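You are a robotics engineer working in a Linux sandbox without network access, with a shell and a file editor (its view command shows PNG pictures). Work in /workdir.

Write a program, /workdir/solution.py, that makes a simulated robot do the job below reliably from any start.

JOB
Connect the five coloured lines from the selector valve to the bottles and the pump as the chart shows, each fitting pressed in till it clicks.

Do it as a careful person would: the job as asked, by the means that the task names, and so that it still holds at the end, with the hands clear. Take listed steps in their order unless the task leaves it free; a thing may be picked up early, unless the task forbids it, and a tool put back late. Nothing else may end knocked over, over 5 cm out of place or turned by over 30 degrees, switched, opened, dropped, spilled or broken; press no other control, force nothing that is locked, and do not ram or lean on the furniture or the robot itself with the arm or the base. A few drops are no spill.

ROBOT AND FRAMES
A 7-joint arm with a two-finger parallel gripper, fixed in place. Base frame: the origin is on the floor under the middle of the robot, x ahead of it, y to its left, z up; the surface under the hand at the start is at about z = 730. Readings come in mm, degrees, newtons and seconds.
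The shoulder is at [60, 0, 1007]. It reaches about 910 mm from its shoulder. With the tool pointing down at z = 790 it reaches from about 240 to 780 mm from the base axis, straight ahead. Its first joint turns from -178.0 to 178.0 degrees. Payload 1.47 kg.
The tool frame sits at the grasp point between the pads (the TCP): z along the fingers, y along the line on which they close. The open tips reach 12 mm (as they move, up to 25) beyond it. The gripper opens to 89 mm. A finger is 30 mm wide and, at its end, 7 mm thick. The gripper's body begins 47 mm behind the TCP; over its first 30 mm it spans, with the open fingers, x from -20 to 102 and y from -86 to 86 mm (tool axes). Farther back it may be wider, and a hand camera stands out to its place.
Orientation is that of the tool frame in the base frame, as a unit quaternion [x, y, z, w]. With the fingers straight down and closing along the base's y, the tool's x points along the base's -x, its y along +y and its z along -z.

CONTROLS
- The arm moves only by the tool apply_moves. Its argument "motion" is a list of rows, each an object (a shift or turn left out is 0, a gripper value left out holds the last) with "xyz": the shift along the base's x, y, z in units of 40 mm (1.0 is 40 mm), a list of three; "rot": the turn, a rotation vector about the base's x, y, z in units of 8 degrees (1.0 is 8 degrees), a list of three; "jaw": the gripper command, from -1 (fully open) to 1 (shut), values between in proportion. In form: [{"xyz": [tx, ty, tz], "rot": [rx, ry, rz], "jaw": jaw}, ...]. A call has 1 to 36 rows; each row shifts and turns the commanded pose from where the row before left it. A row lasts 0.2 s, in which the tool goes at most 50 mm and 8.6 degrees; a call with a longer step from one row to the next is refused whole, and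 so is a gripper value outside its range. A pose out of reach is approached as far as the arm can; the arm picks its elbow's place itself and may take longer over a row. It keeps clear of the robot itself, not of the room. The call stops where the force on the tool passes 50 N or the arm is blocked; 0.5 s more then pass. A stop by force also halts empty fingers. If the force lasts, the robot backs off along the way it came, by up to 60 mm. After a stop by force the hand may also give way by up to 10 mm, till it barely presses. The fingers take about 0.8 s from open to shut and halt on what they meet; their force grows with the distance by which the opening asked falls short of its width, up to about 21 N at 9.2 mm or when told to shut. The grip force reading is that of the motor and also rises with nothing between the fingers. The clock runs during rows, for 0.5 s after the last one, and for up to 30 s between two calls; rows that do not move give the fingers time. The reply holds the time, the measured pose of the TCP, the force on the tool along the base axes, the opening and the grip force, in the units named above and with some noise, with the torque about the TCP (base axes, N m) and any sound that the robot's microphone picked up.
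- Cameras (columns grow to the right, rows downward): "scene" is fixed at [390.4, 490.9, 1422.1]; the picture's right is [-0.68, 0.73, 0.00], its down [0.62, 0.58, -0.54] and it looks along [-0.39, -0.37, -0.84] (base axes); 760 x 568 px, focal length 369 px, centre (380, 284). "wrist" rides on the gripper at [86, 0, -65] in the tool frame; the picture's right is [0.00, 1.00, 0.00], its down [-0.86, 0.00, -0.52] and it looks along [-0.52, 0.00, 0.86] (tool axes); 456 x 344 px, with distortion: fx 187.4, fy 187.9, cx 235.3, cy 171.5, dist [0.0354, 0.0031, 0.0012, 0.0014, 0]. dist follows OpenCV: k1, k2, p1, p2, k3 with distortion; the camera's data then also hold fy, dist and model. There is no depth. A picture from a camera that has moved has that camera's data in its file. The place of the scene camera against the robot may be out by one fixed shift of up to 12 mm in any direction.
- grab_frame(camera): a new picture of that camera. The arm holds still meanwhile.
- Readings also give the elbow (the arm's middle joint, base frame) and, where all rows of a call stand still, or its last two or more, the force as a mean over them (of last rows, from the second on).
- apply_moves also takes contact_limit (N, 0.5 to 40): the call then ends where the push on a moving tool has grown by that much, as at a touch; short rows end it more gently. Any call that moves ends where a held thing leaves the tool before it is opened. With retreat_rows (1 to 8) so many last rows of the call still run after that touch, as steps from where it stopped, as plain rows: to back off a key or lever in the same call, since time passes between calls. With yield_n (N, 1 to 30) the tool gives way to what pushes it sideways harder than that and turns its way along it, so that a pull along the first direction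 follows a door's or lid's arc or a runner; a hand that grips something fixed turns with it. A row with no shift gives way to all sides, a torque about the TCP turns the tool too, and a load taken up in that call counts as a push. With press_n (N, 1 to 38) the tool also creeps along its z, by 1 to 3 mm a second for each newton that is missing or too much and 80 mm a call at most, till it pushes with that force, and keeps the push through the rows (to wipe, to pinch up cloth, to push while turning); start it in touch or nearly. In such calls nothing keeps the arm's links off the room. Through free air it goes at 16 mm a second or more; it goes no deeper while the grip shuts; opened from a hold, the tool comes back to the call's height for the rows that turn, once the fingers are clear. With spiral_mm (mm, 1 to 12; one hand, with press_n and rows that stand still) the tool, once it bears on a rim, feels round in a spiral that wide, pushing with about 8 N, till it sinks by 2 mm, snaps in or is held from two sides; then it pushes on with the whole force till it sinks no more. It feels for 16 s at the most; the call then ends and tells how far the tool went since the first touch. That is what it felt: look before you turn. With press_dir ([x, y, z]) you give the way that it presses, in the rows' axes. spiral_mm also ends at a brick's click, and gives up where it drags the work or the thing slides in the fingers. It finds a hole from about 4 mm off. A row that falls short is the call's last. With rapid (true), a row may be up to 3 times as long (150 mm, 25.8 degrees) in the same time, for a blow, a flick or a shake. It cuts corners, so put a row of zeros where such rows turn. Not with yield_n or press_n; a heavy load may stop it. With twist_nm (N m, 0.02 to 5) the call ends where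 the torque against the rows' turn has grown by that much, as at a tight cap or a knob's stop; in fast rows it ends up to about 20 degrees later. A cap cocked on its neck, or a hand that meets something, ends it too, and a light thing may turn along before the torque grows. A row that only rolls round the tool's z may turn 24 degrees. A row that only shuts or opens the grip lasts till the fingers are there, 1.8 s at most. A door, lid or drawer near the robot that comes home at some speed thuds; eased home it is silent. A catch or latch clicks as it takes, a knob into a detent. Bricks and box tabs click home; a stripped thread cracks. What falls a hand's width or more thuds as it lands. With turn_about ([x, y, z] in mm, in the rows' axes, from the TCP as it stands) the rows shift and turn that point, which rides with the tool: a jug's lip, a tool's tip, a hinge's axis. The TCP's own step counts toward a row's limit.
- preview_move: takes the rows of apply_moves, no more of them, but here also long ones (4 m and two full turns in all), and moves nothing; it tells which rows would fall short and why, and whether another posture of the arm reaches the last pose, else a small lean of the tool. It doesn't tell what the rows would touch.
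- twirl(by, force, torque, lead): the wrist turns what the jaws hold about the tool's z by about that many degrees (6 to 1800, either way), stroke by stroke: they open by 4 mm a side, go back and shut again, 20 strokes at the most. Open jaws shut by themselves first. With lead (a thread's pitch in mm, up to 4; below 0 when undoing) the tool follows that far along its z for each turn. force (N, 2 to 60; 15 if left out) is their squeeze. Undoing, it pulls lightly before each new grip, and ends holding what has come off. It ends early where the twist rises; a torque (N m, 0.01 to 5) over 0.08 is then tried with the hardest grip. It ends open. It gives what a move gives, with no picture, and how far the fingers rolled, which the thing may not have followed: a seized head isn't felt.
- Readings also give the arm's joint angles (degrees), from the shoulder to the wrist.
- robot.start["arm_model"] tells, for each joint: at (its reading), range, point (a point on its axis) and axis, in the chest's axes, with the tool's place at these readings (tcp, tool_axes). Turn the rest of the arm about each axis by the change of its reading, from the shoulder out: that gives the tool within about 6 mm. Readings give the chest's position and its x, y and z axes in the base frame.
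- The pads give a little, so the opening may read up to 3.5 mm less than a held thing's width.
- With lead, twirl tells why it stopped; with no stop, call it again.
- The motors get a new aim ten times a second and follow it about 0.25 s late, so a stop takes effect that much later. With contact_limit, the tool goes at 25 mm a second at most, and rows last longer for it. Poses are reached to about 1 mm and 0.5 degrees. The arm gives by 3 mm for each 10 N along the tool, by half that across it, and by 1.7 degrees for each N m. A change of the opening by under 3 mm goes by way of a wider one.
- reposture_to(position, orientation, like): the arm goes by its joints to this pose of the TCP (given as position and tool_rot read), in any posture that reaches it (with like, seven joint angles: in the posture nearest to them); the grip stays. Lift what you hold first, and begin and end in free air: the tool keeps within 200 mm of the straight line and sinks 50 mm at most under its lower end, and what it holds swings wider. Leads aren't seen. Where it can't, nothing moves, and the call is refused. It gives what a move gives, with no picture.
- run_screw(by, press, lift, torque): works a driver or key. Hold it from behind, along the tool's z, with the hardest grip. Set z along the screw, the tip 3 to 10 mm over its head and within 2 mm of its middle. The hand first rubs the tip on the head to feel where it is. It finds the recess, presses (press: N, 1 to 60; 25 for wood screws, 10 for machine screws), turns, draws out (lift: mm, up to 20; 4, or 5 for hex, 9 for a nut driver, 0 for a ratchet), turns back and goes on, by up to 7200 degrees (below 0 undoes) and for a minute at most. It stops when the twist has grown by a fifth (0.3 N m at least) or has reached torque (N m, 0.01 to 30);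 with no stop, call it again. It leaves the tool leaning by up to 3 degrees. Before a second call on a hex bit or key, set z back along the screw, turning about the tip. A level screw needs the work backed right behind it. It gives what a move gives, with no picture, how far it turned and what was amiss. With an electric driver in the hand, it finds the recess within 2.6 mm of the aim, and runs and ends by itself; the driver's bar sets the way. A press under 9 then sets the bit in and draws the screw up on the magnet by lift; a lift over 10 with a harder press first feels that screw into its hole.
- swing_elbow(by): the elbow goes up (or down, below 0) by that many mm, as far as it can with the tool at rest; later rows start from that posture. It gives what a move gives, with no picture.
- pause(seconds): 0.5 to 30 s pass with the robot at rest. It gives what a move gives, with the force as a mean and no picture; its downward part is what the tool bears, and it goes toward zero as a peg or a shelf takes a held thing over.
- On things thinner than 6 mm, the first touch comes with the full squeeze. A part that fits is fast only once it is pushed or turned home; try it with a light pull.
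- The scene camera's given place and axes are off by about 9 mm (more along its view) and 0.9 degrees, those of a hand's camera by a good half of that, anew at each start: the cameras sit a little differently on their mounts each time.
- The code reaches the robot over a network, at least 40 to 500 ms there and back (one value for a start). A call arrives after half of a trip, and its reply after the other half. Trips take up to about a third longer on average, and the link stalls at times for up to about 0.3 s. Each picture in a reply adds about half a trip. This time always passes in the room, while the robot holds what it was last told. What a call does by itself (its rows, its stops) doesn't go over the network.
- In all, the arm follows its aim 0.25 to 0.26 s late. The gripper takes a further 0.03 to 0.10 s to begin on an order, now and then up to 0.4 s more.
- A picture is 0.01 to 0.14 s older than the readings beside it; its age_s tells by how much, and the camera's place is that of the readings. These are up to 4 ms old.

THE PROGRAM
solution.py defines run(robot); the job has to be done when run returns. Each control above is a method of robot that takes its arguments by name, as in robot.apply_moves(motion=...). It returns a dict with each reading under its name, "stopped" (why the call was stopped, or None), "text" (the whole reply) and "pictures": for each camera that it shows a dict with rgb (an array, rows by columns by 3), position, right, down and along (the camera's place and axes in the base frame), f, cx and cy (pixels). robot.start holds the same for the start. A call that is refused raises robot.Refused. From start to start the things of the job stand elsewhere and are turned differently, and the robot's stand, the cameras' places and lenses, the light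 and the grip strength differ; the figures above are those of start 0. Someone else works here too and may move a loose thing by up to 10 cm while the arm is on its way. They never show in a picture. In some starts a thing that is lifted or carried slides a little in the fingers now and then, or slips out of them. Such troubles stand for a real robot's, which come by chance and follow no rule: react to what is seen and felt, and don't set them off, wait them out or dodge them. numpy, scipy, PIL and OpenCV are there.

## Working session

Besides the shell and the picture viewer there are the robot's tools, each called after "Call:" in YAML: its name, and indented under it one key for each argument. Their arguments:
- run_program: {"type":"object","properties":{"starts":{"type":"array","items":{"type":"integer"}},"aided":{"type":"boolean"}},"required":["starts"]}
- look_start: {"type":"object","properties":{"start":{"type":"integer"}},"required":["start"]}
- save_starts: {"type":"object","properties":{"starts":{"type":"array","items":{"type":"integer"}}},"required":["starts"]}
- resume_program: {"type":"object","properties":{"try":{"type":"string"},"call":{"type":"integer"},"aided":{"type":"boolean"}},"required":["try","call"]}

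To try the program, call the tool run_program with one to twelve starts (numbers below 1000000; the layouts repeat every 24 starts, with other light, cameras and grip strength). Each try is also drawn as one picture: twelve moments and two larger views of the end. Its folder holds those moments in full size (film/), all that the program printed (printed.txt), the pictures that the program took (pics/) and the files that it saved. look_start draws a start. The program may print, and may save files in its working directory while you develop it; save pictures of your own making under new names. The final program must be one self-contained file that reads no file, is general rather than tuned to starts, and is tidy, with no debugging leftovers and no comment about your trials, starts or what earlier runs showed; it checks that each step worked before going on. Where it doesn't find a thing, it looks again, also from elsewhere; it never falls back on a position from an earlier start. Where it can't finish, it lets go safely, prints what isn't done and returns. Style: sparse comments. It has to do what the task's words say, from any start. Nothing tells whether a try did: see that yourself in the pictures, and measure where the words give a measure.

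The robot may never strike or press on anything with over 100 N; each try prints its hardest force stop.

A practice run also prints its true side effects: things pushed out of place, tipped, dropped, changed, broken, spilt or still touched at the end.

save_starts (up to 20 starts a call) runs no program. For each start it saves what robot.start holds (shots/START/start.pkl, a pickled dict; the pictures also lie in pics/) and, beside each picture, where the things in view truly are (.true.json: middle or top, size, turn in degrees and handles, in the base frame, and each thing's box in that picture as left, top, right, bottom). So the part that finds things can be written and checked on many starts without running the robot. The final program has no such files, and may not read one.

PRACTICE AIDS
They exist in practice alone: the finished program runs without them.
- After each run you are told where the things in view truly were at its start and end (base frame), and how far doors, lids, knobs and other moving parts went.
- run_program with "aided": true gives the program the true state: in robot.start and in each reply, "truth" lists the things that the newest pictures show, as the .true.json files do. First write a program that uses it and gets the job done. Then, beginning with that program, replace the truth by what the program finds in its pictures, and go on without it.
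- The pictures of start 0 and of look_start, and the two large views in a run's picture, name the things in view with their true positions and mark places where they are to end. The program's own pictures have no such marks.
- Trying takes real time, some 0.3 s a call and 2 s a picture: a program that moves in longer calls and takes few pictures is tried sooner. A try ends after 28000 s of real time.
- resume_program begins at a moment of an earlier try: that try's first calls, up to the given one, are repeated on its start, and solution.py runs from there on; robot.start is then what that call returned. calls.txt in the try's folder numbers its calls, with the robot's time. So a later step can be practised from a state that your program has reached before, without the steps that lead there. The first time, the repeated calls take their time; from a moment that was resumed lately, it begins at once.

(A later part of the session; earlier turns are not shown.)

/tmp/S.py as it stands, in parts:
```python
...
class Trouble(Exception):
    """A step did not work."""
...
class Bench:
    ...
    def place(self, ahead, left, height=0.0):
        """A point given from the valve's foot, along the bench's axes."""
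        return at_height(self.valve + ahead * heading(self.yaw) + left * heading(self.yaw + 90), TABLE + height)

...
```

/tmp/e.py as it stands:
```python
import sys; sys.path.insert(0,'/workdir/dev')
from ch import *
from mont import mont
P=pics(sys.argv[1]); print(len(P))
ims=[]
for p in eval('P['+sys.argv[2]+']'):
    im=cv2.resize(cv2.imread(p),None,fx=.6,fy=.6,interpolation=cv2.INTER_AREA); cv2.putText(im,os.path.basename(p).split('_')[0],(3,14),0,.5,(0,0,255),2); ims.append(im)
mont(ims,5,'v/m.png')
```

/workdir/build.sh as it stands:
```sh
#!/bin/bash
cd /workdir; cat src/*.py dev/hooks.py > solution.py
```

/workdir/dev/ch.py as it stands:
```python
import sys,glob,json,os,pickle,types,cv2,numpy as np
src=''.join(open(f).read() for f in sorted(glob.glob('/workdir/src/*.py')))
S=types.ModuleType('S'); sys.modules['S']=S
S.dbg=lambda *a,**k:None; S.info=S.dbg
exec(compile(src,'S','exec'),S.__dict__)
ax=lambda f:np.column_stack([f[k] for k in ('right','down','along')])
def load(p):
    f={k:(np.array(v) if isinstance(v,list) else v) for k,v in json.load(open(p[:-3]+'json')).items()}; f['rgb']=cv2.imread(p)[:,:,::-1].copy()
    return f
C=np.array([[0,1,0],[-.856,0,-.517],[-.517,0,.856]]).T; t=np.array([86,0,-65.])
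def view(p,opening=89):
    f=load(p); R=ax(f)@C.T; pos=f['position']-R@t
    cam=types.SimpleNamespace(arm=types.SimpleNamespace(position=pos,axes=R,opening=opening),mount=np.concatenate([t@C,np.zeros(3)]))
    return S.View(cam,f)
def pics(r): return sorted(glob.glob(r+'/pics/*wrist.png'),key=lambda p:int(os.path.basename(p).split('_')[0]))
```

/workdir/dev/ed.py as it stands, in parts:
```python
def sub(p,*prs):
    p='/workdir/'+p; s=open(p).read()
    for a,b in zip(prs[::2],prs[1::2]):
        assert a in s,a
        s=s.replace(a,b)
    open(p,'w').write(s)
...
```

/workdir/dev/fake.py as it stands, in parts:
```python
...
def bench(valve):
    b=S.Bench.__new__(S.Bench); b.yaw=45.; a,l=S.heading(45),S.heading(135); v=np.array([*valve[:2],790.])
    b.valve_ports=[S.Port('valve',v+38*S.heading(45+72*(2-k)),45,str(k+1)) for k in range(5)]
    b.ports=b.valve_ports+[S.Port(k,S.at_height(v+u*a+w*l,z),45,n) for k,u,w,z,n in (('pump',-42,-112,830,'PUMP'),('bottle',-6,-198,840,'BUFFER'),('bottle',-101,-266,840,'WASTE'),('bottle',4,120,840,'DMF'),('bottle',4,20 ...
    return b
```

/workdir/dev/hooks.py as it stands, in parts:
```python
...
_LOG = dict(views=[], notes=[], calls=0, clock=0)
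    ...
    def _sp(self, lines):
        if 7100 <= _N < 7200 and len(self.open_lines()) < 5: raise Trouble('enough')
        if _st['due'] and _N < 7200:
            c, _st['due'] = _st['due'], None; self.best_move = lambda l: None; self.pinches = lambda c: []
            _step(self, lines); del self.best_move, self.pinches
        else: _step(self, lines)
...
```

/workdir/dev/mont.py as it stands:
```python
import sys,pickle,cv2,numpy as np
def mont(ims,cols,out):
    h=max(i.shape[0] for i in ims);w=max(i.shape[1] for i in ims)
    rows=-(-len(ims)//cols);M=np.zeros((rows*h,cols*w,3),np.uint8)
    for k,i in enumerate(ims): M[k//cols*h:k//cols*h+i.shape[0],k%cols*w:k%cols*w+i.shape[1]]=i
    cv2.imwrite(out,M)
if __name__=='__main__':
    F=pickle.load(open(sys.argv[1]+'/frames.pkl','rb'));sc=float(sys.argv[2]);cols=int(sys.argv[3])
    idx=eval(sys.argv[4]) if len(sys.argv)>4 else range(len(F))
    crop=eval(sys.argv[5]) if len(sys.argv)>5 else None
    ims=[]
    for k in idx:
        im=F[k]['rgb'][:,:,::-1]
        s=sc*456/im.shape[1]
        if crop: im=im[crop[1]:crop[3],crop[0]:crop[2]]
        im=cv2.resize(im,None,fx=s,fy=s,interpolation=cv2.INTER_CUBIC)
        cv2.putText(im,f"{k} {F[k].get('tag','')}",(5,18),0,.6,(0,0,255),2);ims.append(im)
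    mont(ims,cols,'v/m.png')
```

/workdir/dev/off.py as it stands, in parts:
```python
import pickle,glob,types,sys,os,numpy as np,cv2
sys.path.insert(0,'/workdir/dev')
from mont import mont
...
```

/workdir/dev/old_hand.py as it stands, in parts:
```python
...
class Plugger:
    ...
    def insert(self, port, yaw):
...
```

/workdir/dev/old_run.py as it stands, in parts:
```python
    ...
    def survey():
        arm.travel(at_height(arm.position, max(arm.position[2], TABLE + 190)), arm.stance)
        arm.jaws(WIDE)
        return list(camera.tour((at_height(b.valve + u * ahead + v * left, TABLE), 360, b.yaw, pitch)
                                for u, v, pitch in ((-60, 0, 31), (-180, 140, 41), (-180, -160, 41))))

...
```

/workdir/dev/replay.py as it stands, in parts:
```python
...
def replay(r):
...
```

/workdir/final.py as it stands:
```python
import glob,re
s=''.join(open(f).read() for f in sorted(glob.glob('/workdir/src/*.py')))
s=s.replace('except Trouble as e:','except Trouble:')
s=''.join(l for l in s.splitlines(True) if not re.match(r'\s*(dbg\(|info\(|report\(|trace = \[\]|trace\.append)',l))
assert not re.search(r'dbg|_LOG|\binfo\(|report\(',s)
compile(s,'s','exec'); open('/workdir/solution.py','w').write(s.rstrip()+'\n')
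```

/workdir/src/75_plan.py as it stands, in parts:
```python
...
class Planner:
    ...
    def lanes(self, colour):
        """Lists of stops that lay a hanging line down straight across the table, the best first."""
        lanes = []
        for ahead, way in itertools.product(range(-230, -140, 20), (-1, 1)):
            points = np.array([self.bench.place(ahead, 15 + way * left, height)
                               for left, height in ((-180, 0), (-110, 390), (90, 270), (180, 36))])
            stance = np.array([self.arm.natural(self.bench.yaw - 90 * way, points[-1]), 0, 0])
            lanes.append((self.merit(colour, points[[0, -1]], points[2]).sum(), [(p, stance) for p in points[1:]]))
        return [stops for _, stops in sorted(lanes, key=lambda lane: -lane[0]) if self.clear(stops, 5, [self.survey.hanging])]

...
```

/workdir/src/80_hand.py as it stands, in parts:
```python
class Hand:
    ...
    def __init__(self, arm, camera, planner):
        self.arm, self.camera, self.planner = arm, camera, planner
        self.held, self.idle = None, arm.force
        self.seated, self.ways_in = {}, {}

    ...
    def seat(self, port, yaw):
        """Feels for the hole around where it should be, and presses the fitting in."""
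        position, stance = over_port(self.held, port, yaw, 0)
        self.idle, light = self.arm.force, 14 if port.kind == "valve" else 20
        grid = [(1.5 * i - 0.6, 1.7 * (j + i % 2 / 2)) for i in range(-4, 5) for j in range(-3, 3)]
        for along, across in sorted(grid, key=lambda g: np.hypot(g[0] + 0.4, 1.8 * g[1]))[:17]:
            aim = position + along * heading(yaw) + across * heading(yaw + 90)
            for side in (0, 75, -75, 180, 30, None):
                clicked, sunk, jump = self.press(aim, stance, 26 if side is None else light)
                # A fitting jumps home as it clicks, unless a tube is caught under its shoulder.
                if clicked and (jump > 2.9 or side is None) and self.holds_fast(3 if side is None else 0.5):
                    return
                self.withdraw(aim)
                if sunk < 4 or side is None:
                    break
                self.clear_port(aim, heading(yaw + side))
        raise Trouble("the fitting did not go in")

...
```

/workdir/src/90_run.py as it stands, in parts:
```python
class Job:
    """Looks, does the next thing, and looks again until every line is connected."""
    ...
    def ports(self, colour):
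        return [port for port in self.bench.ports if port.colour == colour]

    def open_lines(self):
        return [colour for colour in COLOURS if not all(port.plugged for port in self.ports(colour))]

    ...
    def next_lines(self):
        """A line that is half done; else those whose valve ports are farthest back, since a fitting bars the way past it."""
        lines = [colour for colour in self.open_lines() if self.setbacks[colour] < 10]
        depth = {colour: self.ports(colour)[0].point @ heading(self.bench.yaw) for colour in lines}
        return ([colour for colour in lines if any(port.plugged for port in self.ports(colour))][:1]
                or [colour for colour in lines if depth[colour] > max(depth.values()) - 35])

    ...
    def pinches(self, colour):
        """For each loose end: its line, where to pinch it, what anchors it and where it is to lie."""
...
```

View /workdir/v/m.png

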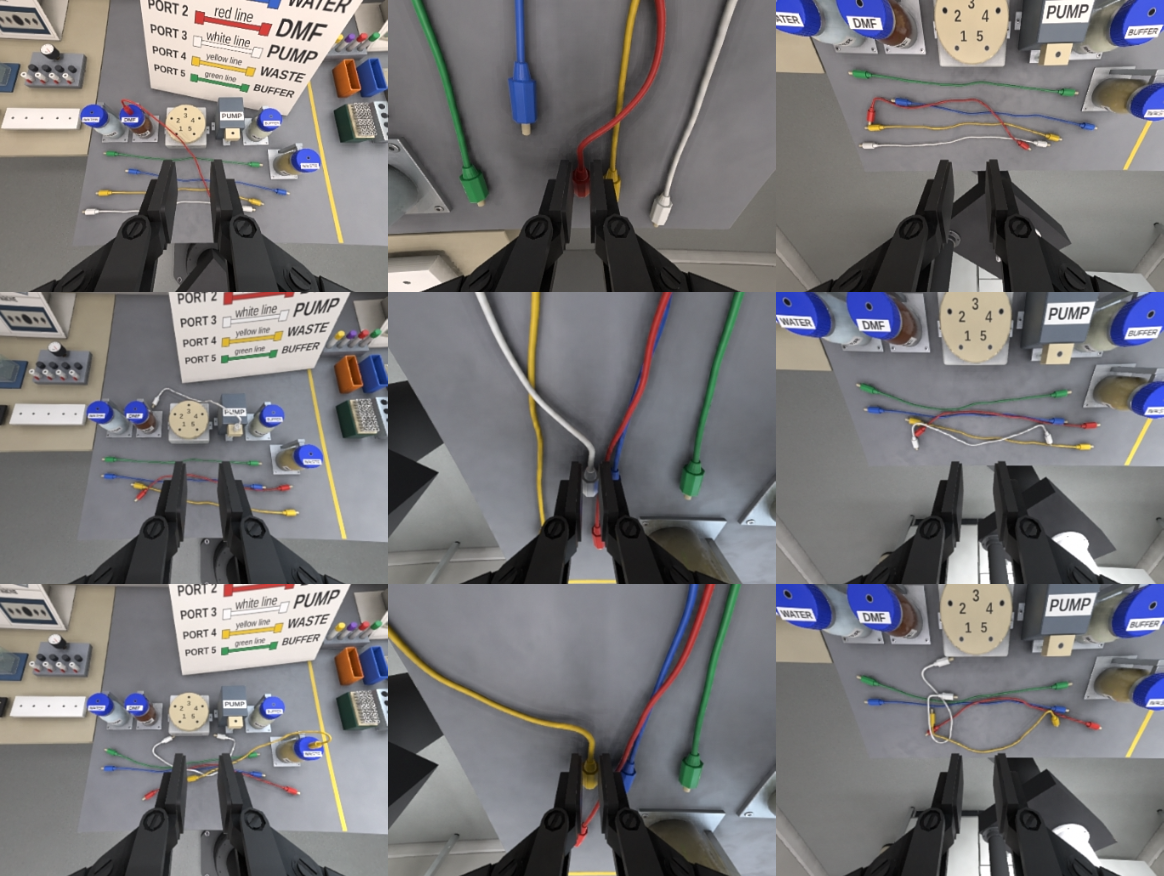

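```bash
cd /workdir && python3 - <<'E'
import sys; sys.path.insert(0,'dev')
from ed import sub,cut
sub('src/75_plan.py','''            points = np.array([self.bench.place(ahead, 15 + way * left, height)
                               for left, height in ((-180, 0), (-110, 390), (90, 270), (180, 36))])
''','''            points = np.array([self.bench.place(ahead, 15 + way * left, up) for left, up in ((-155, 390), (80, 270), (180, 36))])
''')
sub('src/75_plan.py','points[[0, -1]], points[2]).sum(), [(p, stance) for p in points[1:]]))','points[[0, -1]], points[1]).sum(), [(p, stance) for p in points]))')
s=open('src/80_hand.py').read().replace('self.seated','self.holds'); open('src/80_hand.py','w').write(s)
sub('src/90_run.py','"""A line that is half done; else','"""A line that has been begun; else')
sub('src/90_run.py','if any(port.plugged for port in self.ports(colour))][:1]','if any(port in self.hand.ways_in for port in self.ports(colour))][:1]')
sub('dev/hooks.py',"        if _st['due'] and _N < 7200:","        if _N >= 7200 and (len(self.open_lines()) < 3 or _LOG['calls'] > 1500): raise Trouble('enough')\n        if _st['due'] and _N < 7200:")
E
cat > /tmp/f.py <<'E'
import sys; sys.path.insert(0,'/workdir/dev')
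from replay import *
arm,b,pl,mk,n=replay('runs/062_start4243')
j=S.Job.__new__(S.Job); j.planner=pl; j.bench=b; j.tried=[]; j.arm=arm
for c in ('white','green'):
    print(c,[(o[1][0],b.uv(o[0][o[1][0]])) for o in j.pinches(c)])
    pl.survey.fittings[c]=[]
    print(c,[(o[1][0],b.uv(o[0][o[1][0]])) for o in j.pinches(c)])
E
python3 /tmp/f.py; ./build.sh
```

```text
white [(2, array([-215.,  240.,    7.])), (8, array([-217., -123.,    6.]))]
white [(8, array([-215.,  200.,    7.]))]
green [(8, array([-71., 171.,   6.])), (2, array([-104., -188.,    7.]))]
green [(8, array([-71., 169.,   7.]))]
```

Call:
run_program:
  starts: [7219,7200,7210,7206]
  aided: true

```text
start 7219: the program ran to its end; ended at 2027 s after 1555 calls; force stops 0; side effects: none; picture: runs/065_start7219/film.png
truly, at the start (base frame, mm): red line middle [206.0, 280.0, 732.0]; red fitting middle [71.0, 427.0, 736.0], turned 43.0 degrees; red fitting middle [341.0, 132.0, 736.0], turned 42.0 degrees; white line middle [162.0, 366.0, 732.0]; white fitting middle [20.0, 507.0, 736.0], turned 45.0 degrees; white fitting middle [304.0, 224.0, 736.0], turned 45.0 degrees; yellow line middle [210.0, 378.0, 732.0]; yellow fitting middle [70.0, 520.0, 736.0], turned 46.0 degrees; yellow fitting middle [331.0, 221.0, 736.0], turned 30.0 degrees; blue line middle [278.0, 351.0, 732.0]; blue fitting middle [157.0, 509.0, 736.0], turned 37.0 degrees; blue fitting middle [398.0, 190.0, 736.0], turned 33.0 degrees; green line middle [276.0, 438.0, 732.0]; green fitting middle [146.0, 590.0, 736.0], turned 40.0 degrees; green fitting middle [405.0, 285.0, 736.0], turned 40.0 degrees; line chart middle [552.0, 541.0, 863.0], turned -58.0 degrees
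truly, at the end (base frame, mm): red line middle [351.0, 528.0, 887.0]; red fitting middle [261.0, 579.0, 850.0], turned 60.0 degrees; red fitting middle [326.0, 525.0, 800.0], turned -166.0 degrees; white line middle [212.0, 472.0, 749.0]; white fitting middle [234.0, 388.0, 739.0], turned 49.0 degrees; white fitting middle [193.0, 528.0, 736.0], turned 92.0 degrees; yellow line middle [400.0, 304.0, 799.0]; yellow fitting middle [246.0, 310.0, 736.0], turned -58.0 degrees; yellow fitting middle [459.0, 232.0, 850.0], turned -74.0 degrees; blue line middle [277.0, 347.0, 733.0]; blue fitting middle [157.0, 508.0, 736.0], turned 38.0 degrees; blue fitting middle [401.0, 190.0, 736.0], turned 41.0 degrees; green line middle [277.0, 439.0, 732.0]; green fitting middle [147.0, 591.0, 736.0], turned 50.0 degrees; green fitting middle [405.0, 286.0, 736.0], turned 47.0 degrees; manifold cover middle [89.0, 792.0, 739.0], turned -45.0 degrees
red line: forced drop
white line: forced drop
white line: the fingers missed the line
yellow line: the fingers do not hold the fitting well
yellow line: forced drop
Stopped: enough
Not connected: the yellow, green, blue, white line(s).

start 7200: the program ran to its end; ended at 2143 s after 1524 calls; force stops 0; side effects: none; picture: runs/065_start7200/film.png
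truly, at the start (base frame, mm): red line middle [60.0, 425.0, 732.0]; red fitting middle [-88.0, 559.0, 736.0], turned 48.0 degrees; red fitting middle [208.0, 290.0, 736.0], turned 48.0 degrees; white line middle [133.0, 443.0, 732.0]; white fitting middle [-15.0, 577.0, 736.0], turned 48.0 degrees; white fitting middle [282.0, 309.0, 736.0], turned 48.0 degrees; yellow line middle [102.0, 498.0, 732.0]; yellow fitting middle [-40.0, 639.0, 736.0], turned 45.0 degrees; yellow fitting middle [243.0, 356.0, 736.0], turned 45.0 degrees; blue line middle [136.0, 515.0, 732.0]; blue fitting middle [-5.0, 657.0, 736.0], turned 45.0 degrees; blue fitting middle [278.0, 374.0, 736.0], turned 45.0 degrees; green line middle [151.0, 562.0, 732.0]; green fitting middle [7.0, 701.0, 736.0], turned 46.0 degrees; green fitting middle [294.0, 422.0, 736.0], turned 46.0 degrees; tip rack middle [569.0, 279.0, 757.0], turned -45.0 degrees
truly, at the end (base frame, mm): red line middle [255.0, 686.0, 831.0]; red fitting middle [155.0, 685.0, 850.0], turned 68.0 degrees; red fitting middle [213.0, 623.0, 797.0], turned -87.0 degrees; white line middle [218.0, 446.0, 736.0]; white fitting middle [64.0, 552.0, 736.0], turned -94.0 degrees; white fitting middle [298.0, 283.0, 737.0], turned -22.0 degrees; yellow line middle [337.0, 456.0, 845.0]; yellow fitting middle [271.0, 580.0, 800.0], turned 5.0 degrees; yellow fitting middle [353.0, 339.0, 850.0], turned -157.0 degrees; blue line middle [140.0, 515.0, 732.0]; blue fitting middle [-3.0, 655.0, 736.0], turned 45.0 degrees; blue fitting middle [280.0, 373.0, 736.0], turned 41.0 degrees; green line middle [140.0, 554.0, 732.0]; green fitting middle [7.0, 702.0, 736.0], turned 43.0 degrees; green fitting middle [292.0, 424.0, 736.0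], turned 54.0 degrees
yellow line: forced drop
yellow line: the fingers missed the line
yellow line: the fingers missed the line
white line: the fitting did not go in
red line: forced drop
red line: the arm has no way there
Stopped: enough
Not connected: the red, green, blue, white line(s).

start 7210: the program ran to its end; ended at 1481 s after 940 calls; force stops 0; side effects: none; picture: runs/065_start7210/film.png
truly, at the start (base frame, mm): red line middle [298.0, 352.0, 732.0]; red fitting middle [159.0, 495.0, 736.0], turned 44.0 degrees; red fitting middle [437.0, 208.0, 736.0], turned 44.0 degrees; white line middle [246.0, 433.0, 732.0]; white fitting middle [112.0, 581.0, 736.0], turned 42.0 degrees; white fitting middle [380.0, 284.0, 736.0], turned 42.0 degrees; yellow line middle [279.0, 462.0, 732.0]; yellow fitting middle [137.0, 604.0, 736.0], turned 45.0 degrees; yellow fitting middle [420.0, 321.0, 736.0], turned 45.0 degrees; blue line middle [313.0, 480.0, 732.0]; blue fitting middle [172.0, 622.0, 736.0], turned 45.0 degrees; blue fitting middle [455.0, 339.0, 736.0], turned 45.0 degrees; green line middle [350.0, 520.0, 732.0]; green fitting middle [212.0, 665.0, 736.0], turned 44.0 degrees; green fitting middle [488.0, 375.0, 736.0], turned 44.0 degrees
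truly, at the end (base frame, mm): red line middle [428.0, 607.0, 874.0]; red fitting middle [332.0, 650.0, 850.0], turned 68.0 degrees; red fitting middle [396.0, 596.0, 800.0], turned -168.0 degrees; white line middle [482.0, 563.0, 893.0]; white fitting middle [441.0, 589.0, 800.0], turned 98.0 degrees; white fitting middle [463.0, 453.0, 840.0], turned -147.0 degrees; yellow line middle [511.0, 448.0, 856.0]; yellow fitting middle [448.0, 545.0, 801.0], turned -133.0 degrees; yellow fitting middle [530.0, 303.0, 850.0], turned -84.0 degrees; blue line middle [314.0, 480.0, 732.0]; blue fitting middle [172.0, 621.0, 736.0], turned 45.0 degrees; blue fitting middle [455.0, 338.0, 736.0], turned 45.0 degrees; green line middle [350.0, 520.0, 732.0]; green fitting middle [213.0, 665.0, 736.0], turned 44.0 degrees; green fitting middle [488.0, 375.0, 736.0], turned 44.0 degrees
yellow line: forced drop
white line: forced drop
red line: forced drop
Stopped: enough
Not connected: the green, blue line(s).

start 7206: the program ran to its end; ended at 15 s after 11 calls; force stops 0; side effects: none; picture: runs/065_start7206/film.png
truly, at the start (base frame, mm): red line middle [-6.0, 476.0, 732.0]; red fitting middle [-154.0, 610.0, 736.0], turned 48.0 degrees; red fitting middle [143.0, 342.0, 736.0], turned 48.0 degrees; white line middle [79.0, 451.0, 732.0]; white fitting middle [-62.0, 592.0, 736.0], turned 45.0 degrees; white fitting middle [221.0, 311.0, 736.0], turned 45.0 degrees; yellow line middle [77.0, 513.0, 732.0]; yellow fitting middle [-59.0, 659.0, 736.0], turned 43.0 degrees; yellow fitting middle [214.0, 367.0, 736.0], turned 43.0 degrees; blue line middle [101.0, 551.0, 732.0]; blue fitting middle [-40.0, 692.0, 736.0], turned 45.0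 degrees; blue fitting middle [243.0, 409.0, 736.0], turned 45.0 degrees; green line middle [138.0, 590.0, 732.0]; green fitting middle [-3.0, 731.0, 736.0], turned 45.0 degrees; green fitting middle [279.0, 448.0, 736.0], turned 45.0 degrees
truly, at the end (base frame, mm): red line middle [-6.0, 476.0, 732.0]; red fitting middle [-154.0, 610.0, 736.0], turned 48.0 degrees; red fitting middle [143.0, 342.0, 736.0], turned 48.0 degrees; white line middle [79.0, 451.0, 732.0]; white fitting middle [-62.0, 592.0, 736.0], turned 45.0 degrees; white fitting middle [221.0, 311.0, 736.0], turned 45.0 degrees; yellow line middle [77.0, 513.0, 732.0]; yellow fitting middle [-59.0, 659.0, 736.0], turned 43.0 degrees; yellow fitting middle [214.0, 367.0, 736.0], turned 43.0 degrees; blue line middle [101.0, 551.0, 732.0]; blue fitting middle [-40.0, 692.0, 736.0], turned 45.0 degrees; blue fitting middle [243.0, 409.0, 736.0], turned 45.0 degrees; green line middle [138.0, 590.0, 732.0]; green fitting middle [-3.0, 731.0, 736.0], turned 45.0 degrees; green fitting middle [279.0, 448.0, 736.0], turned 45.0 degrees
Stopped: the selector valve was not found
Not connected: the red, yellow, green, blue, white line(s).
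```

```bash
cd /workdir; python3 final.py; for r in runs/*_start72{19,00,10,06}; do echo == $r; grep -h -E 'TROUBLE|MOVE|drawn|stuck|pinch|stopped' $r/dbg.txt | grep -v 'forced drop$' | sed -E 's/ grip .*//; s/ [0-9]+s v/ v/' | cut -c1-110; done
```

```text
== runs/065_start7219
[102 v15] MOVE red bottle
[198 v22] MOVE red 2
[228 v26] TROUBLE forced drop over 2
[260 v29] MOVE red 2
[344 v36] MOVE white pump
[479 v52] pinch 2 64 [322.91 188.1  758.65] [-87.47  20.     0.  ] 12.2 [ 0.11 -0.01  0.19] True
[509 v56] MOVE white 3
[540 v60] TROUBLE forced drop over 3
[607 v72] pinch 2 31 [149.26 750.32 758.98] [56.19 20.    0.  ] 0.0 [ 0.18 -0.06  0.28] True
[607 v72] TROUBLE the fingers missed the line
[665 v83] TROUBLE regrip pump
[679 v84] drawn [-0.25 -0.09 -0.24] 12.3
[769 v97] pinch 8 58 [139.54 298.96 770.01] [-48.64   0.     0.  ] 2.5 [ 0.03 -0.03 -0.04] False
[856 v110] pinch 2 66 [186.25 517.83 755.2 ] [204.13   0.     0.  ] 12.9 [-0.19 -0.23  0.09] True
[941 v123] pinch 8 66 [112.6  547.89 755.2 ] [209.51   0.     0.  ] 9.7 [ 0.11 -0.14  1.86] False
[978 v127] MOVE white pump
[1140 v142] TROUBLE regrip pump
[1154 v143] drawn [-0.34  0.14 -0.15] 12.8
[1244 v156] pinch 10 61 [326.86 262.73 772.91] [153.88   0.     0.  ] 2.5 [ 0.06 -0.22  0.17] False
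[1324 v169] pinch 14 61 [405.23 279.46 779.01] [121.49   0.     0.  ] 2.4 [ 0.09 -0.18  0.08] False
[1355 v173] MOVE yellow bottle
[1437 v177] TROUBLE straighten 68 [ 507.4  175.1 1020.4] [  8.4   0.4  13.1 107.6  -0.2  71.9   0.1]
[1450 v180] MOVE yellow 4
[1469 v182] TROUBLE the fingers do not hold the fitting well
[1487 v185] MOVE yellow 4
[1520 v189] TROUBLE forced drop over 4
== runs/065_start7200
[104 v15] MOVE yellow bottle
[184 v22] MOVE yellow 4
[220 v26] TROUBLE forced drop over 4
[292 v38] pinch 8 70 [598.09 420.67 755.2 ] [-131.95    0.      0.  ] 0.1 [ 0.03 -0.25  0.06] False
[292 v38] TROUBLE the fingers missed the line
[368 v50] pinch 8 70 [564.43 390.38 755.2 ] [-132.9    0.     0. ] 0.0 [-0.02 -0.04 -0.11] False
[368 v50] TROUBLE the fingers missed the line
[427 v61] TROUBLE regrip bottle
[441 v62] drawn [ 0.01 -0.09 -0.31] 12.7
[483 v66] MOVE yellow bottle
[614 v82] pinch 2 63 [146.09 490.84 755.2 ] [-3.87  0.    0.  ] 12.9 [0.46 1.59 4.81] True
[639 v86] MOVE yellow 4
[722 v93] MOVE white pump
[871 v97] TROUBLE clear port [-26.8   -8.12   0.  ] [26.8   8.12  0.  ]
[1070 v98] TROUBLE clear port [-26.8   -8.12   0.  ] [26.8   8.12  0.  ]
[1170 v99] TROUBLE clear port [  0.9  -27.99   0.  ] [-0.9  27.99  0.  ]
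[1270 v100] TROUBLE the fitting did not go in
[1302 v103] MOVE red bottle
[1400 v110] MOVE red 2
[1430 v114] TROUBLE forced drop over 2
[1505 v126] pinch 20 70 [303.81 680.98 791.24] [55.83 20.    0.  ] 2.4 [-0.03  0.23  0.26] False
[1506 v126] TROUBLE the arm has no way there
== runs/065_start7210
[97 v15] MOVE yellow bottle
[186 v22] MOVE yellow 4
[221 v26] TROUBLE forced drop over 4
[243 v29] MOVE yellow 4
[351 v36] MOVE white pump
[448 v43] MOVE white 3
[481 v47] TROUBLE forced drop over 3
[558 v59] pinch 10 64 [485.74 663.41 760.43] [99.17 20.   -6.  ] 2.4 [-0.6  -0.32  1.9 ] True
[586 v63] MOVE white 3
[682 v70] MOVE red bottle
[779 v77] MOVE red 2
[809 v81] TROUBLE forced drop over 2
[841 v84] MOVE red 2
== runs/065_start7206
```

```bash
cd /workdir && cut -c1-260 runs/065_start7206/dbg.txt; python3 - <<'E'
import pickle
for n in pickle.load(open('/workdir/runs/065_start7206/log.pkl','rb'))['notes']: print(n[0],n[1],n[3],n[4],n[6])
E
grep -E 'seen|costs' runs/065_start7219/dbg.txt | cut -c1-150 | sed -n 8,40p; python3 /tmp/e.py runs/065_start7206 0:5
```

```text
[0 0s v-1] REFUSED reposture_to it found no way there; nothing moved
[1 2s v-1] REFUSED reposture_to it found no way there; nothing moved
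[2 5s v-1] REFUSED reposture_to it found no way there; nothing moved
[3 7s v-1] REFUSED reposture_to it found no way there; nothing moved
[6 11s v0] valve? []
[6 11s v0] tour (array([-15.03, 534.85, 790.  ]), 400, np.float64(97.99774057830301), 31) the arm has no way there
[6 11s v0] tour (array([-440.57,  202.41,  790.  ]), 400, np.float64(157.99774057830302), 31) the arm has no way there
[6 11s v0] tour (array([262.41, 500.77, 790.  ]), 400, np.float64(67.99774057830301), 31) the arm has no way there
[6 11s v0] tour (array([-150.88,  497.18,  790.  ]), 400, np.float64(112.99774057830301), 31) the arm has no way there
[6 11s v0] tour (array([-371.15,  325.1 ,  790.  ]), 400, np.float64(142.99774057830302), 31) the arm has no way there
[6 11s v0] tour (array([-474.65,  -75.03,  790.  ]), 400, np.float64(187.99774057830302), 31) the arm has no way there
[6 11s v0] tour (array([485.64, 332.54, 790.  ]), 400, np.float64(37.99774057830301), 31) the arm has no way there
[7 14s v0] real time 8 cpu 2 MB 126
1 apply_moves [-279.6, 434.9, 1018.6] [-0.17, 0.28, 0.13] [70.7, 19.0, 64.0, 98.1, -13.7, 67.3, -29.8]
2 apply_moves [-268.6, 421.9, 1042.8] [-0.21, -0.12, -0.01] [38.5, 13.4, 93.0, 108.7, -8.5, 57.7, -20.7]
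3 apply_moves [-259.3, 407.1, 1065.5] [0.22, -0.05, -0.01] [13.2, 20.5, 120.5, 118.4, -18.3, 50.0, 0.0]
4 apply_moves [-248.0, 393.4, 1090.4] [0.19, -0.16, -0.35] [0.1, 26.5, 135.4, 125.7, -30.2, 45.3, 21.8]
5 pause [-248.0, 393.4, 1090.5] [-0.11, 0.09, 0.07] [0.1, 26.5, 135.4, 125.7, -30.2, 45.3, 21.8]
7 apply_moves [-248.1, 393.4, 1090.4] [-0.16, -0.04, 0.2] [0.1, 26.5, 135.4, 125.7, -30.2, 45.3, 21.8]
[465 609s v51] seen {'white': [([-227, -198, 8], -132, 0, 0.68)]}
[509 666s v56] seen {'white': [([-190, 119, 8], 178, 0, 0.72)]}
[559 731s v63] seen {'white': []}
[595 771s v71] seen {'white': [([43, 319, 12], 11, 0, 0.6)]}
[625 816s v75] seen {'white': []}
[665 862s v83] seen {'white': []}
[720 942s v88] seen {'white': []}
[756 981s v96] seen {'white': []}
[800 1038s v101] seen {'white': []}
[840 1083s v109] seen {'white': [([-92, 129, 10], 159, 0, 0.57)]}
[840 1083s v109] costs [] cover {'white': 0.05}
[885 1142s v114] seen {'white': []}
[925 1185s v122] seen {'white': []}
[978 1256s v127] seen {'white': [([-264, 276, 8], 21, 0, 0.78)]}
[978 1256s v127] costs [('w', 276, '3', 30), ('w', 276, 'pump', -9)] cover {'white': 0.0}
[1104 1428s v134] seen {'white': []}
[1140 1467s v142] seen {'white': []}
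[1195 1548s v147] seen {'white': []}
[1231 1588s v155] seen {'white': []}
[1276 1648s v160] seen {'white': [([-141, -202, 7], -150, 0, 0.71)]}
[1276 1648s v160] costs [] cover {'white': 0.0}
[1312 1687s v168] seen {'white': []}
[1355 1748s v173] seen {'yellow': [([-172, 205, 6], 97, 0, 0.87), ([-171, -193, 6], -97, 0, 0.85)]}
[1355 1748s v173] costs [('y', 205, '4', 28), ('y', 205, 'bottle', -2), ('y', -193, '4', 14), ('y', -193, 'bottle', -32)] cover {'yellow': 0.0}
[1450 1888s v180] seen {'yellow': [([-178, -78, 7], 116, 0, 0.84)]}
[1487 1936s v185] seen {'yellow': [([-184, -72, 6], 144, 0, 0.83)]}
2
```

View /workdir/v/m.png

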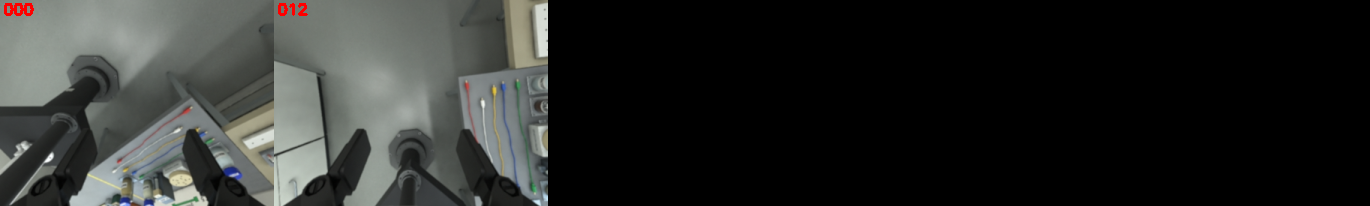

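Call:
save_starts:
  starts: [7206,7219,7200]

```text
shots/7206: start.pkl, pics/000_scene.true.json, pics/000_wrist.true.json
shots/7219: start.pkl, pics/000_scene.true.json, pics/000_wrist.true.json
shots/7200: start.pkl, pics/000_scene.true.json, pics/000_wrist.true.json
```

```bash
cd /workdir && wc -l src/*.py && cat src/20_arm.py
```

```text
  157 src/10_geom.py
  201 src/20_arm.py
  145 src/30_view.py
  103 src/40_ports.py
   95 src/50_read.py
  223 src/60_lines.py
  119 src/70_bench.py
  213 src/75_plan.py
  274 src/80_hand.py
  146 src/90_run.py
 1676 total
class Kinematics:
    """The arm's joints, for choosing postures that keep off the joint limits and the bench."""

    def __init__(self, start):
        model, chest = start["arm_model"], np.array(start["chest position"])
        self.home = np.array(model["at"])
        self.low, self.high = np.array(model["range"], float).T
        self.points = np.array(model["point"]) + chest
        self.axes = np.array([unit(a) for a in model["axis"]])
        self.tcp = np.array(model["tcp"]) + chest
        self.tool = Rotation.from_quat(start["tool_rot"]).as_matrix()
        self.shoulder = self.points[0]
        self.seeds = np.random.default_rng(0).uniform(
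            [-30, -20, -35, 70, -100, -90, -170], [30, 60, 35, 160, 100, 110, 170], (120, 7))

    def forward(self, joints):
        rot, shift = np.tile(np.eye(3), (len(joints), 1, 1)), np.zeros((len(joints), 3))
        points, axes = [], []
        for j in range(7):
            points.append(rot @ self.points[j] + shift)
            axes.append(rot @ self.axes[j])
            rot = rot @ turn(np.outer(joints[:, j] - self.home[j], self.axes[j]))
            shift = points[-1] - rot @ self.points[j]
        return rot @ self.tcp + shift, rot @ self.tool, np.stack(points, 1), np.stack(axes, 1)

    def postures(self, position, axes, blocks, leeway=0):
        """Usable postures for a pose of the tool, and a cost for each."""
        joints = self.seeds.copy()
        joints[:, 0] += bearing(position - self.shoulder)
        for _ in range(22):
            tcp, tool, points, hinges = self.forward(joints)
            twist = Rotation.from_matrix(axes @ tool.transpose(0, 2, 1)).as_rotvec()
            error = np.hstack([(position - tcp) / 300, twist])
            jac = np.concatenate([np.cross(hinges, tcp[:, None] - points) / 300, hinges], 2)
            step = jac @ np.linalg.solve(jac.transpose(0, 2, 1) @ jac + 1e-3 * np.eye(6), error[..., None])
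            step = np.degrees(step[..., 0])
            step /= np.maximum(1, np.abs(step).max(1, keepdims=True) / 25)
            joints = np.clip(joints + step, self.low + 4, self.high - 4)
        elbow, wrist = points[:, 3], points[:, 5]
        forearm = wrist[:, None] + np.linspace(0, 1, 7)[:, None] * (elbow - wrist)[:, None]
        room = np.min([forearm[..., 2] - TABLE] + [b.distance(forearm) for b in blocks], axis=(0, 2)) - 55
        margin = np.minimum(joints - self.low, self.high - joints)
        # The stand's mast rises behind the shoulder, so the elbow stays ahead of it or well to its side.
        ahead, aside, raised = (elbow - self.shoulder).T
        ahead = ahead + 0.5 * np.maximum(np.abs(aside) - 150, 0)
        inside_out = np.maximum(0, np.abs(joints[:, 4]) - 60) * (joints[:, 5] < 0)
        cost = ((np.maximum(0, 22 - margin) ** 2).sum(1) * 4 + np.maximum(0, 50 - room) ** 2
                + np.maximum(0, -20 - ahead) ** 2 + joints[:, 2] ** 2 * 0.2 + inside_out ** 2 * 2
                + np.maximum(0, joints[:, 3] - 148) ** 2 + np.maximum(0, -joints[:, 5]))
        good = (np.linalg.norm(error, axis=1) < 2e-3) & (room > 15) & (raised > 45) & (ahead > -70)
        good &= (inside_out < 10 + leeway) & (np.abs(joints[:, 2]) < 40 + leeway / 3) & (margin[:, 5] > 11 - leeway / 2)
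        return joints[good], cost[good]

    def plan(self, starts, poses, blocks, leeway=0):
        """The smoothest chain of postures from one of these through the poses; empty if there is none."""
        layer, total, history = np.array(starts), np.zeros(len(starts)), []
        for position, axes in poses:
            options, cost = self.postures(position, axes, blocks, leeway)
            if not len(options) or not np.isfinite(total).any():
                return []
            step = options[:, None] - layer[None]
            through = total + (step ** 2).sum(2) + np.where(np.abs(step).max(2) > 50, np.inf, 0)
            history.append((options, through.argmin(1)))
            layer, total = options, through.min(1) + cost
        index, chain = total.argmin(), []
        for options, parent in reversed(history):
            chain.append(options[index])
            index = parent[index]
        return chain[::-1] if np.isfinite(total.min()) else []


class Arm:
    """Moves the robot and keeps its latest readings. A stance is (yaw, pitch, roll) of the tool."""

    def __init__(self, robot):
        self.robot = robot
        self.kinematics = Kinematics(robot.start)
        self.blocks, self.trail = [], []
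        self.sounds, self.strain = "", 0.0
        self.note(robot.start)
        self.stance = np.array([self.natural(bearing(self.axes[:, 0]), self.position), 0.0, 0.0])

    def note(self, reply):
        self.position = np.array(reply["position"], float)
        self.axes = Rotation.from_quat(reply["tool_rot"]).as_matrix()
        self.force = np.array(reply.get("mean force", reply["wrist_force"]), float)
        self.joints = np.array(reply["joint angles"], float)
        self.opening = reply["opening"]
        self.sounds += str(reply.get("heard", ""))
        return reply["stopped"]

    def outward(self, position):
        return bearing(position - self.kinematics.shoulder)

    def natural(self, yaw, position):
        """The same yaw, within half a turn of the arm's own direction."""
        return self.outward(position) + wrap(yaw - self.outward(position))

    def shift(self, *steps, rest=3, **options):
        rows = [{"xyz": [float(c) / 40 for c in step]} for step in list(steps) + [np.zeros(3)] * rest]
        return self.note(self.robot.apply_moves(motion=rows, **options))

    def glide(self, position, stance=None, pace=20.0, **options):
        """A short straight move."""
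        stance = self.stance if stance is None else np.array(stance, float)
        way = position - self.position
        twist = Rotation.from_matrix(tool_axes(*stance) @ self.axes.T).as_rotvec(degrees=True)
        count = int(min(33, max(np.linalg.norm(way) / pace, np.linalg.norm(twist) / 6) + 1))
        row = {"xyz": (way / count / 40).tolist(), "rot": (twist / count / 8).tolist()}
        self.stance = stance
        return self.note(self.robot.apply_moves(motion=[row] * count + [{"xyz": [0, 0, 0]}] * 3, **options))

    def settle_at(self, position, stance=None):
        self.glide(position, stance, pace=10)
        for _ in range(3):
            if np.linalg.norm(position - self.position) > 0.6:
                self.shift(0.6 * (position - self.position))

    def jaws(self, gap):
        self.note(self.robot.apply_moves(motion=[{"jaw": 1 - 2 * gap / WIDE}]))

    def postures(self, position, stance):
        return self.kinematics.postures(position, tool_axes(*stance), self.blocks)[0]

    def can_pass(self, stops):
        poses = [(p, tool_axes(*s)) for p, s in waypoints(stops, 90, 20)]
        return bool(self.kinematics.plan(self.postures(*stops[0]), poses, self.blocks))

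    def route(self, stops, later=()):
        """Legs from here through stops, each (position, stance), in postures that also suit the later stops."""
        here = [(self.position, self.stance)]
        poses = waypoints(here + list(stops) + list(later), 90, 20)
        chain = self.kinematics.plan([self.joints], [(p, tool_axes(*s)) for p, s in poses], self.blocks, 15)
        return [(p, s, q) for (p, s), q in zip(waypoints(here + list(stops), 90, 20), chain)]

    def leg(self, position, stance, joints):
        """True if the hand gets there unhindered."""
        quaternion = Rotation.from_matrix(tool_axes(*stance)).as_quat()
        try:
            stopped = self.note(self.robot.reposture_to(
                position=position.tolist(), orientation=quaternion.tolist(), like=joints.tolist()))
            self.stance = stance
        except self.robot.Refused:
            stopped = self.glide(position, stance)
        self.strain = max(self.strain, np.linalg.norm(self.force))
        return not stopped and np.linalg.norm(self.force) < 7 and np.linalg.norm(position - self.position) < 15

    def follow(self, legs, holding=False):
        """Goes along the legs, and all the way back if the hand is held up."""
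        self.trail = [(self.position, self.stance, self.joints)]
        if not legs:
            raise Trouble("the arm has no way there")
        highest = max(legs, key=lambda leg: leg[0][2])
        for leg in legs:
            if not self.leg(*leg):
                self.retrace()
                raise Trouble("the hand was held up on its way")
            if holding and self.opening < BODY_R:
                raise Trouble("the fitting slipped out of the fingers")
            self.trail.append(leg)
            if leg is highest and self.position[2] > TABLE + 280 and self.opening < AJAR - 5:
                # A line that is lifted off the table swings for a moment.
                self.note(self.robot.pause(seconds=4))

    def retrace(self):
        if self.trail:
            self.glide(*self.trail.pop()[:2], pace=12)
            all(self.leg(*earlier) for earlier in reversed(self.trail))
        self.trail = []

    def bridges(self, start, end):
        """Stops to put between two others, so that the wrist passes through straight in the arm's own plane."""
        yield []
        for steepest, shares in itertools.product((90, 58), ((0.3, 0.75), (0.02, 0.5), (0.5, 0.98))):
            points = [start[0] + (end[0] - start[0]) * share for share in shares]
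            yield [(p, np.array([self.outward(p), min(stop[1][1], steepest), 0.0])) for p, stop in zip(points, (start, end))]

    def way_to(self, position, stance, later=()):
        """Legs that take the hand there, over everything on the bench."""
        goal = (position, np.array([self.natural(stance[0], position), stance[1], stance[2]]))
        if not self.postures(*goal).size:
            return []
        up, over = [(at_height(p, max(p[2], TABLE + 190)), s) for p, s in ((self.position, self.stance), goal)]
        rise = [up] if up[0][2] > self.position[2] + 5 else []
        sink = [over, goal] if over[0][2] > position[2] else [goal]
        return next(filter(None, (self.route(rise + bridge + sink, later) for bridge in self.bridges(up, over))), [])

    def straighten(self):
        """Rises clear of the bench, and goes by the joints to an easy posture with the fingers down."""
        height, stance = max(self.position[2], TABLE + 290), np.array([self.outward(self.position), 0, 0])
        self.glide(at_height(self.position, height))
        position = at_height(self.kinematics.shoulder + 480 * heading(stance[0]), height)
        joints, cost = self.kinematics.postures(position, tool_axes(*stance), self.blocks)
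        if len(joints):
            self.leg(position, stance, joints[(cost + ((joints - self.joints) ** 2).sum(1)).argmin()])
        dbg('TROUBLE straighten', len(joints), self.position, self.joints)

    def travel(self, position, stance):
        self.follow(self.way_to(position, stance))
```

```bash
cd /workdir && cat src/70_bench.py
```

```text
class Bench:
    """What stands on the bench, found by looking."""

    def __init__(self, arm, camera):
        self.arm, self.camera = arm, camera
        self.sightings = []
        self.ports = self.seek_valve()
        self.valve_ports = list(self.ports)
        spoke = bearing(self.ports[0].point - self.valve)
        self.calibrate()
        self.yaw = wrap(self.ports[0].yaw + bearing(self.ports[0].point - self.valve) - spoke)
        self.seek_single_ports(self.seek_chart())
        self.blocks = self.obstacles()
        arm.blocks = list(self.blocks)

    @property
    def valve(self):
        return np.mean([port.point for port in self.valve_ports], 0)

    def place(self, ahead, left, height=0.0):
        """A point given from the valve's foot, along the bench's axes."""
        return at_height(self.valve + ahead * heading(self.yaw) + left * heading(self.yaw + 90), TABLE + height)

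    def seek_valve(self):
        arm, level = self.arm, TABLE + PORT_HEIGHT["valve"]
        yaws = arm.outward(arm.position) + np.array([0, -30, 30, -60, -15, 15, 60, -90])
        for view in self.camera.tour((at_height(arm.kinematics.shoulder + 540 * heading(y), level), 400, y, 31)
                                     for y in yaws):
            guesses = [g for g in find_valve(view) if find_valve_ports(view, g, 0.1)]
            dbg('valve?', guesses)
            for guess in guesses:
                for close in self.camera.tour([(guess, 215, arm.outward(guess), 31)]):
                    points = find_valve_ports(close, guess, 0.3)
                    ports = read_valve(close, points) if points else []
                    if ports:
                        self.sight(close, ports)
                        return ports
        raise Trouble("the selector valve was not found")

    def sight(self, view, ports, offset=0.0):
        seen = []
        for port in ports:
            point = locate_port(view, port.kind, port.point + offset, 8)
            if point is not None:
                self.sightings.append((view, port, view.project(point)))
                seen.append(port)
        return seen

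    def calibrate(self):
        """Views the valve from several sides, which pins down both it and the camera's mount."""
        good, outward = 0, self.arm.outward(self.valve)
        sides = ((235, 75, 12), (330, 0, 25), (235, -85, 12), (240, 0, 68), (240, 35, 45), (240, -35, 45), (220, 0, 15))
        for view in self.camera.tour((self.valve, far, outward + swing, pitch) for far, swing, pitch in sides):
            points = find_valve_ports(view, self.valve, 0.2)
            if points and len(self.sight(view, self.ports, np.mean(points, 0) - self.valve)) >= 3:
                good += 1
                scatter = adjust(self.camera, self.ports, self.sightings)
                dbg('calib', len(self.sightings), round(scatter, 3), self.camera.mount - self.camera.nominal, self.valve, round(apart(self.valve, self.ports[0].point), 2))
                if good >= 4 and scatter < 0.5:
                    return
        raise Trouble("the valve's ports could not be measured")

    def seek_chart(self):
        """Gives each valve port its colour; returns, for each colour, a picture of its other port's name."""
        spots = ((165, -150), (190, -110), (140, -110), (200, -180), (110, -160), (260, -90), (200, -10), (200, -290), (200, 120))
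        points = [self.place(*spot, 30) for spot in spots]
        for view in self.camera.tour((p, 380, self.arm.outward(p), pitch) for pitch in (77, 66) for p in points):
            rows = read_chart(view)
            if rows:
                for port in self.valve_ports:
                    port.colour = next(colour for colour, number, _ in rows if number == port.name)
                return {colour: word for colour, _, word in rows}
        raise Trouble("the chart could not be read")

    def seek_single_ports(self, words):
        spots = ((-110, 0), (-110, -170), (-110, 170), (-220, -100), (-220, 100), (-30, 0))
        for view in self.camera.tour((self.place(*spot, 60), 370, self.yaw, 31) for spot in spots):
            self.sight(view, self.ports)
            for port in sorted(find_single_ports(view, self.valve), key=lambda p: p.point @ heading(self.yaw + 90)):
                new = min(apart(port.point, known.point) for known in self.ports) > 30
                if new and (port.point - self.valve) @ heading(self.yaw) < 50 and len(self.ports) < 2 * len(words):
                    self.inspect(port, view, words)
            if len(self.ports) == 2 * len(words):
                adjust(self.camera, self.ports, self.sightings)
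                dbg('calib', len(self.sightings), self.camera.mount - self.camera.nominal, self.valve, round(apart(self.valve, self.ports[0].point), 2))
                dbg([(p.colour, ((p.point - self.valve) @ turn(self.yaw * UP)).round(1).tolist()) for p in self.ports[5:]])
                return
        raise Trouble("the bottles and the pump were not all found")

    def inspect(self, port, view, words):
        """Measures a port from close by, and keeps it if the chart names its label."""
        yaw = self.arm.outward(port.point)
        for close in self.camera.tour([(port.point - 25 * heading(yaw), 175, yaw, 31)]):
            point = locate_port(close, port.kind, port.point, 12)
            if point is None:
                dbg('false port', port)
                return
            port.point, port.yaw, port.name = point, self.yaw, port.kind
            match, port.colour = max((label_likeness(close, port, word), colour) for colour, word in words.items())
            dbg('label', port.kind, port.colour, round(match, 2))
            if match > 0.72 and sum(known.colour == port.colour for known in self.ports) < 2:
                self.ports.append(port)
                self.sight(view, [port])
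                self.sight(close, self.ports)

    def obstacles(self):
        ahead, valve = heading(self.yaw), self.valve
        blocks = [Block(valve, valve[2], 50), Block(valve, TABLE + 36, 0, (56, 56), self.yaw)]
        for port in self.ports:
            point, top = port.point, port.point[2]
            if port.kind == "pump":
                blocks += [Block(point, top, 0, (13, 17), self.yaw),
                           Block(point + 51 * ahead, top, 0, (40, 29), self.yaw)]
            elif port.kind == "bottle":
                blocks += [Block(point - 5 * ahead, top, 27), Block(point + 32 * ahead, top, 0, (7, 9), self.yaw),
                           Block(point, TABLE + 6, 0, (40, 37), self.yaw)]
        return blocks
```

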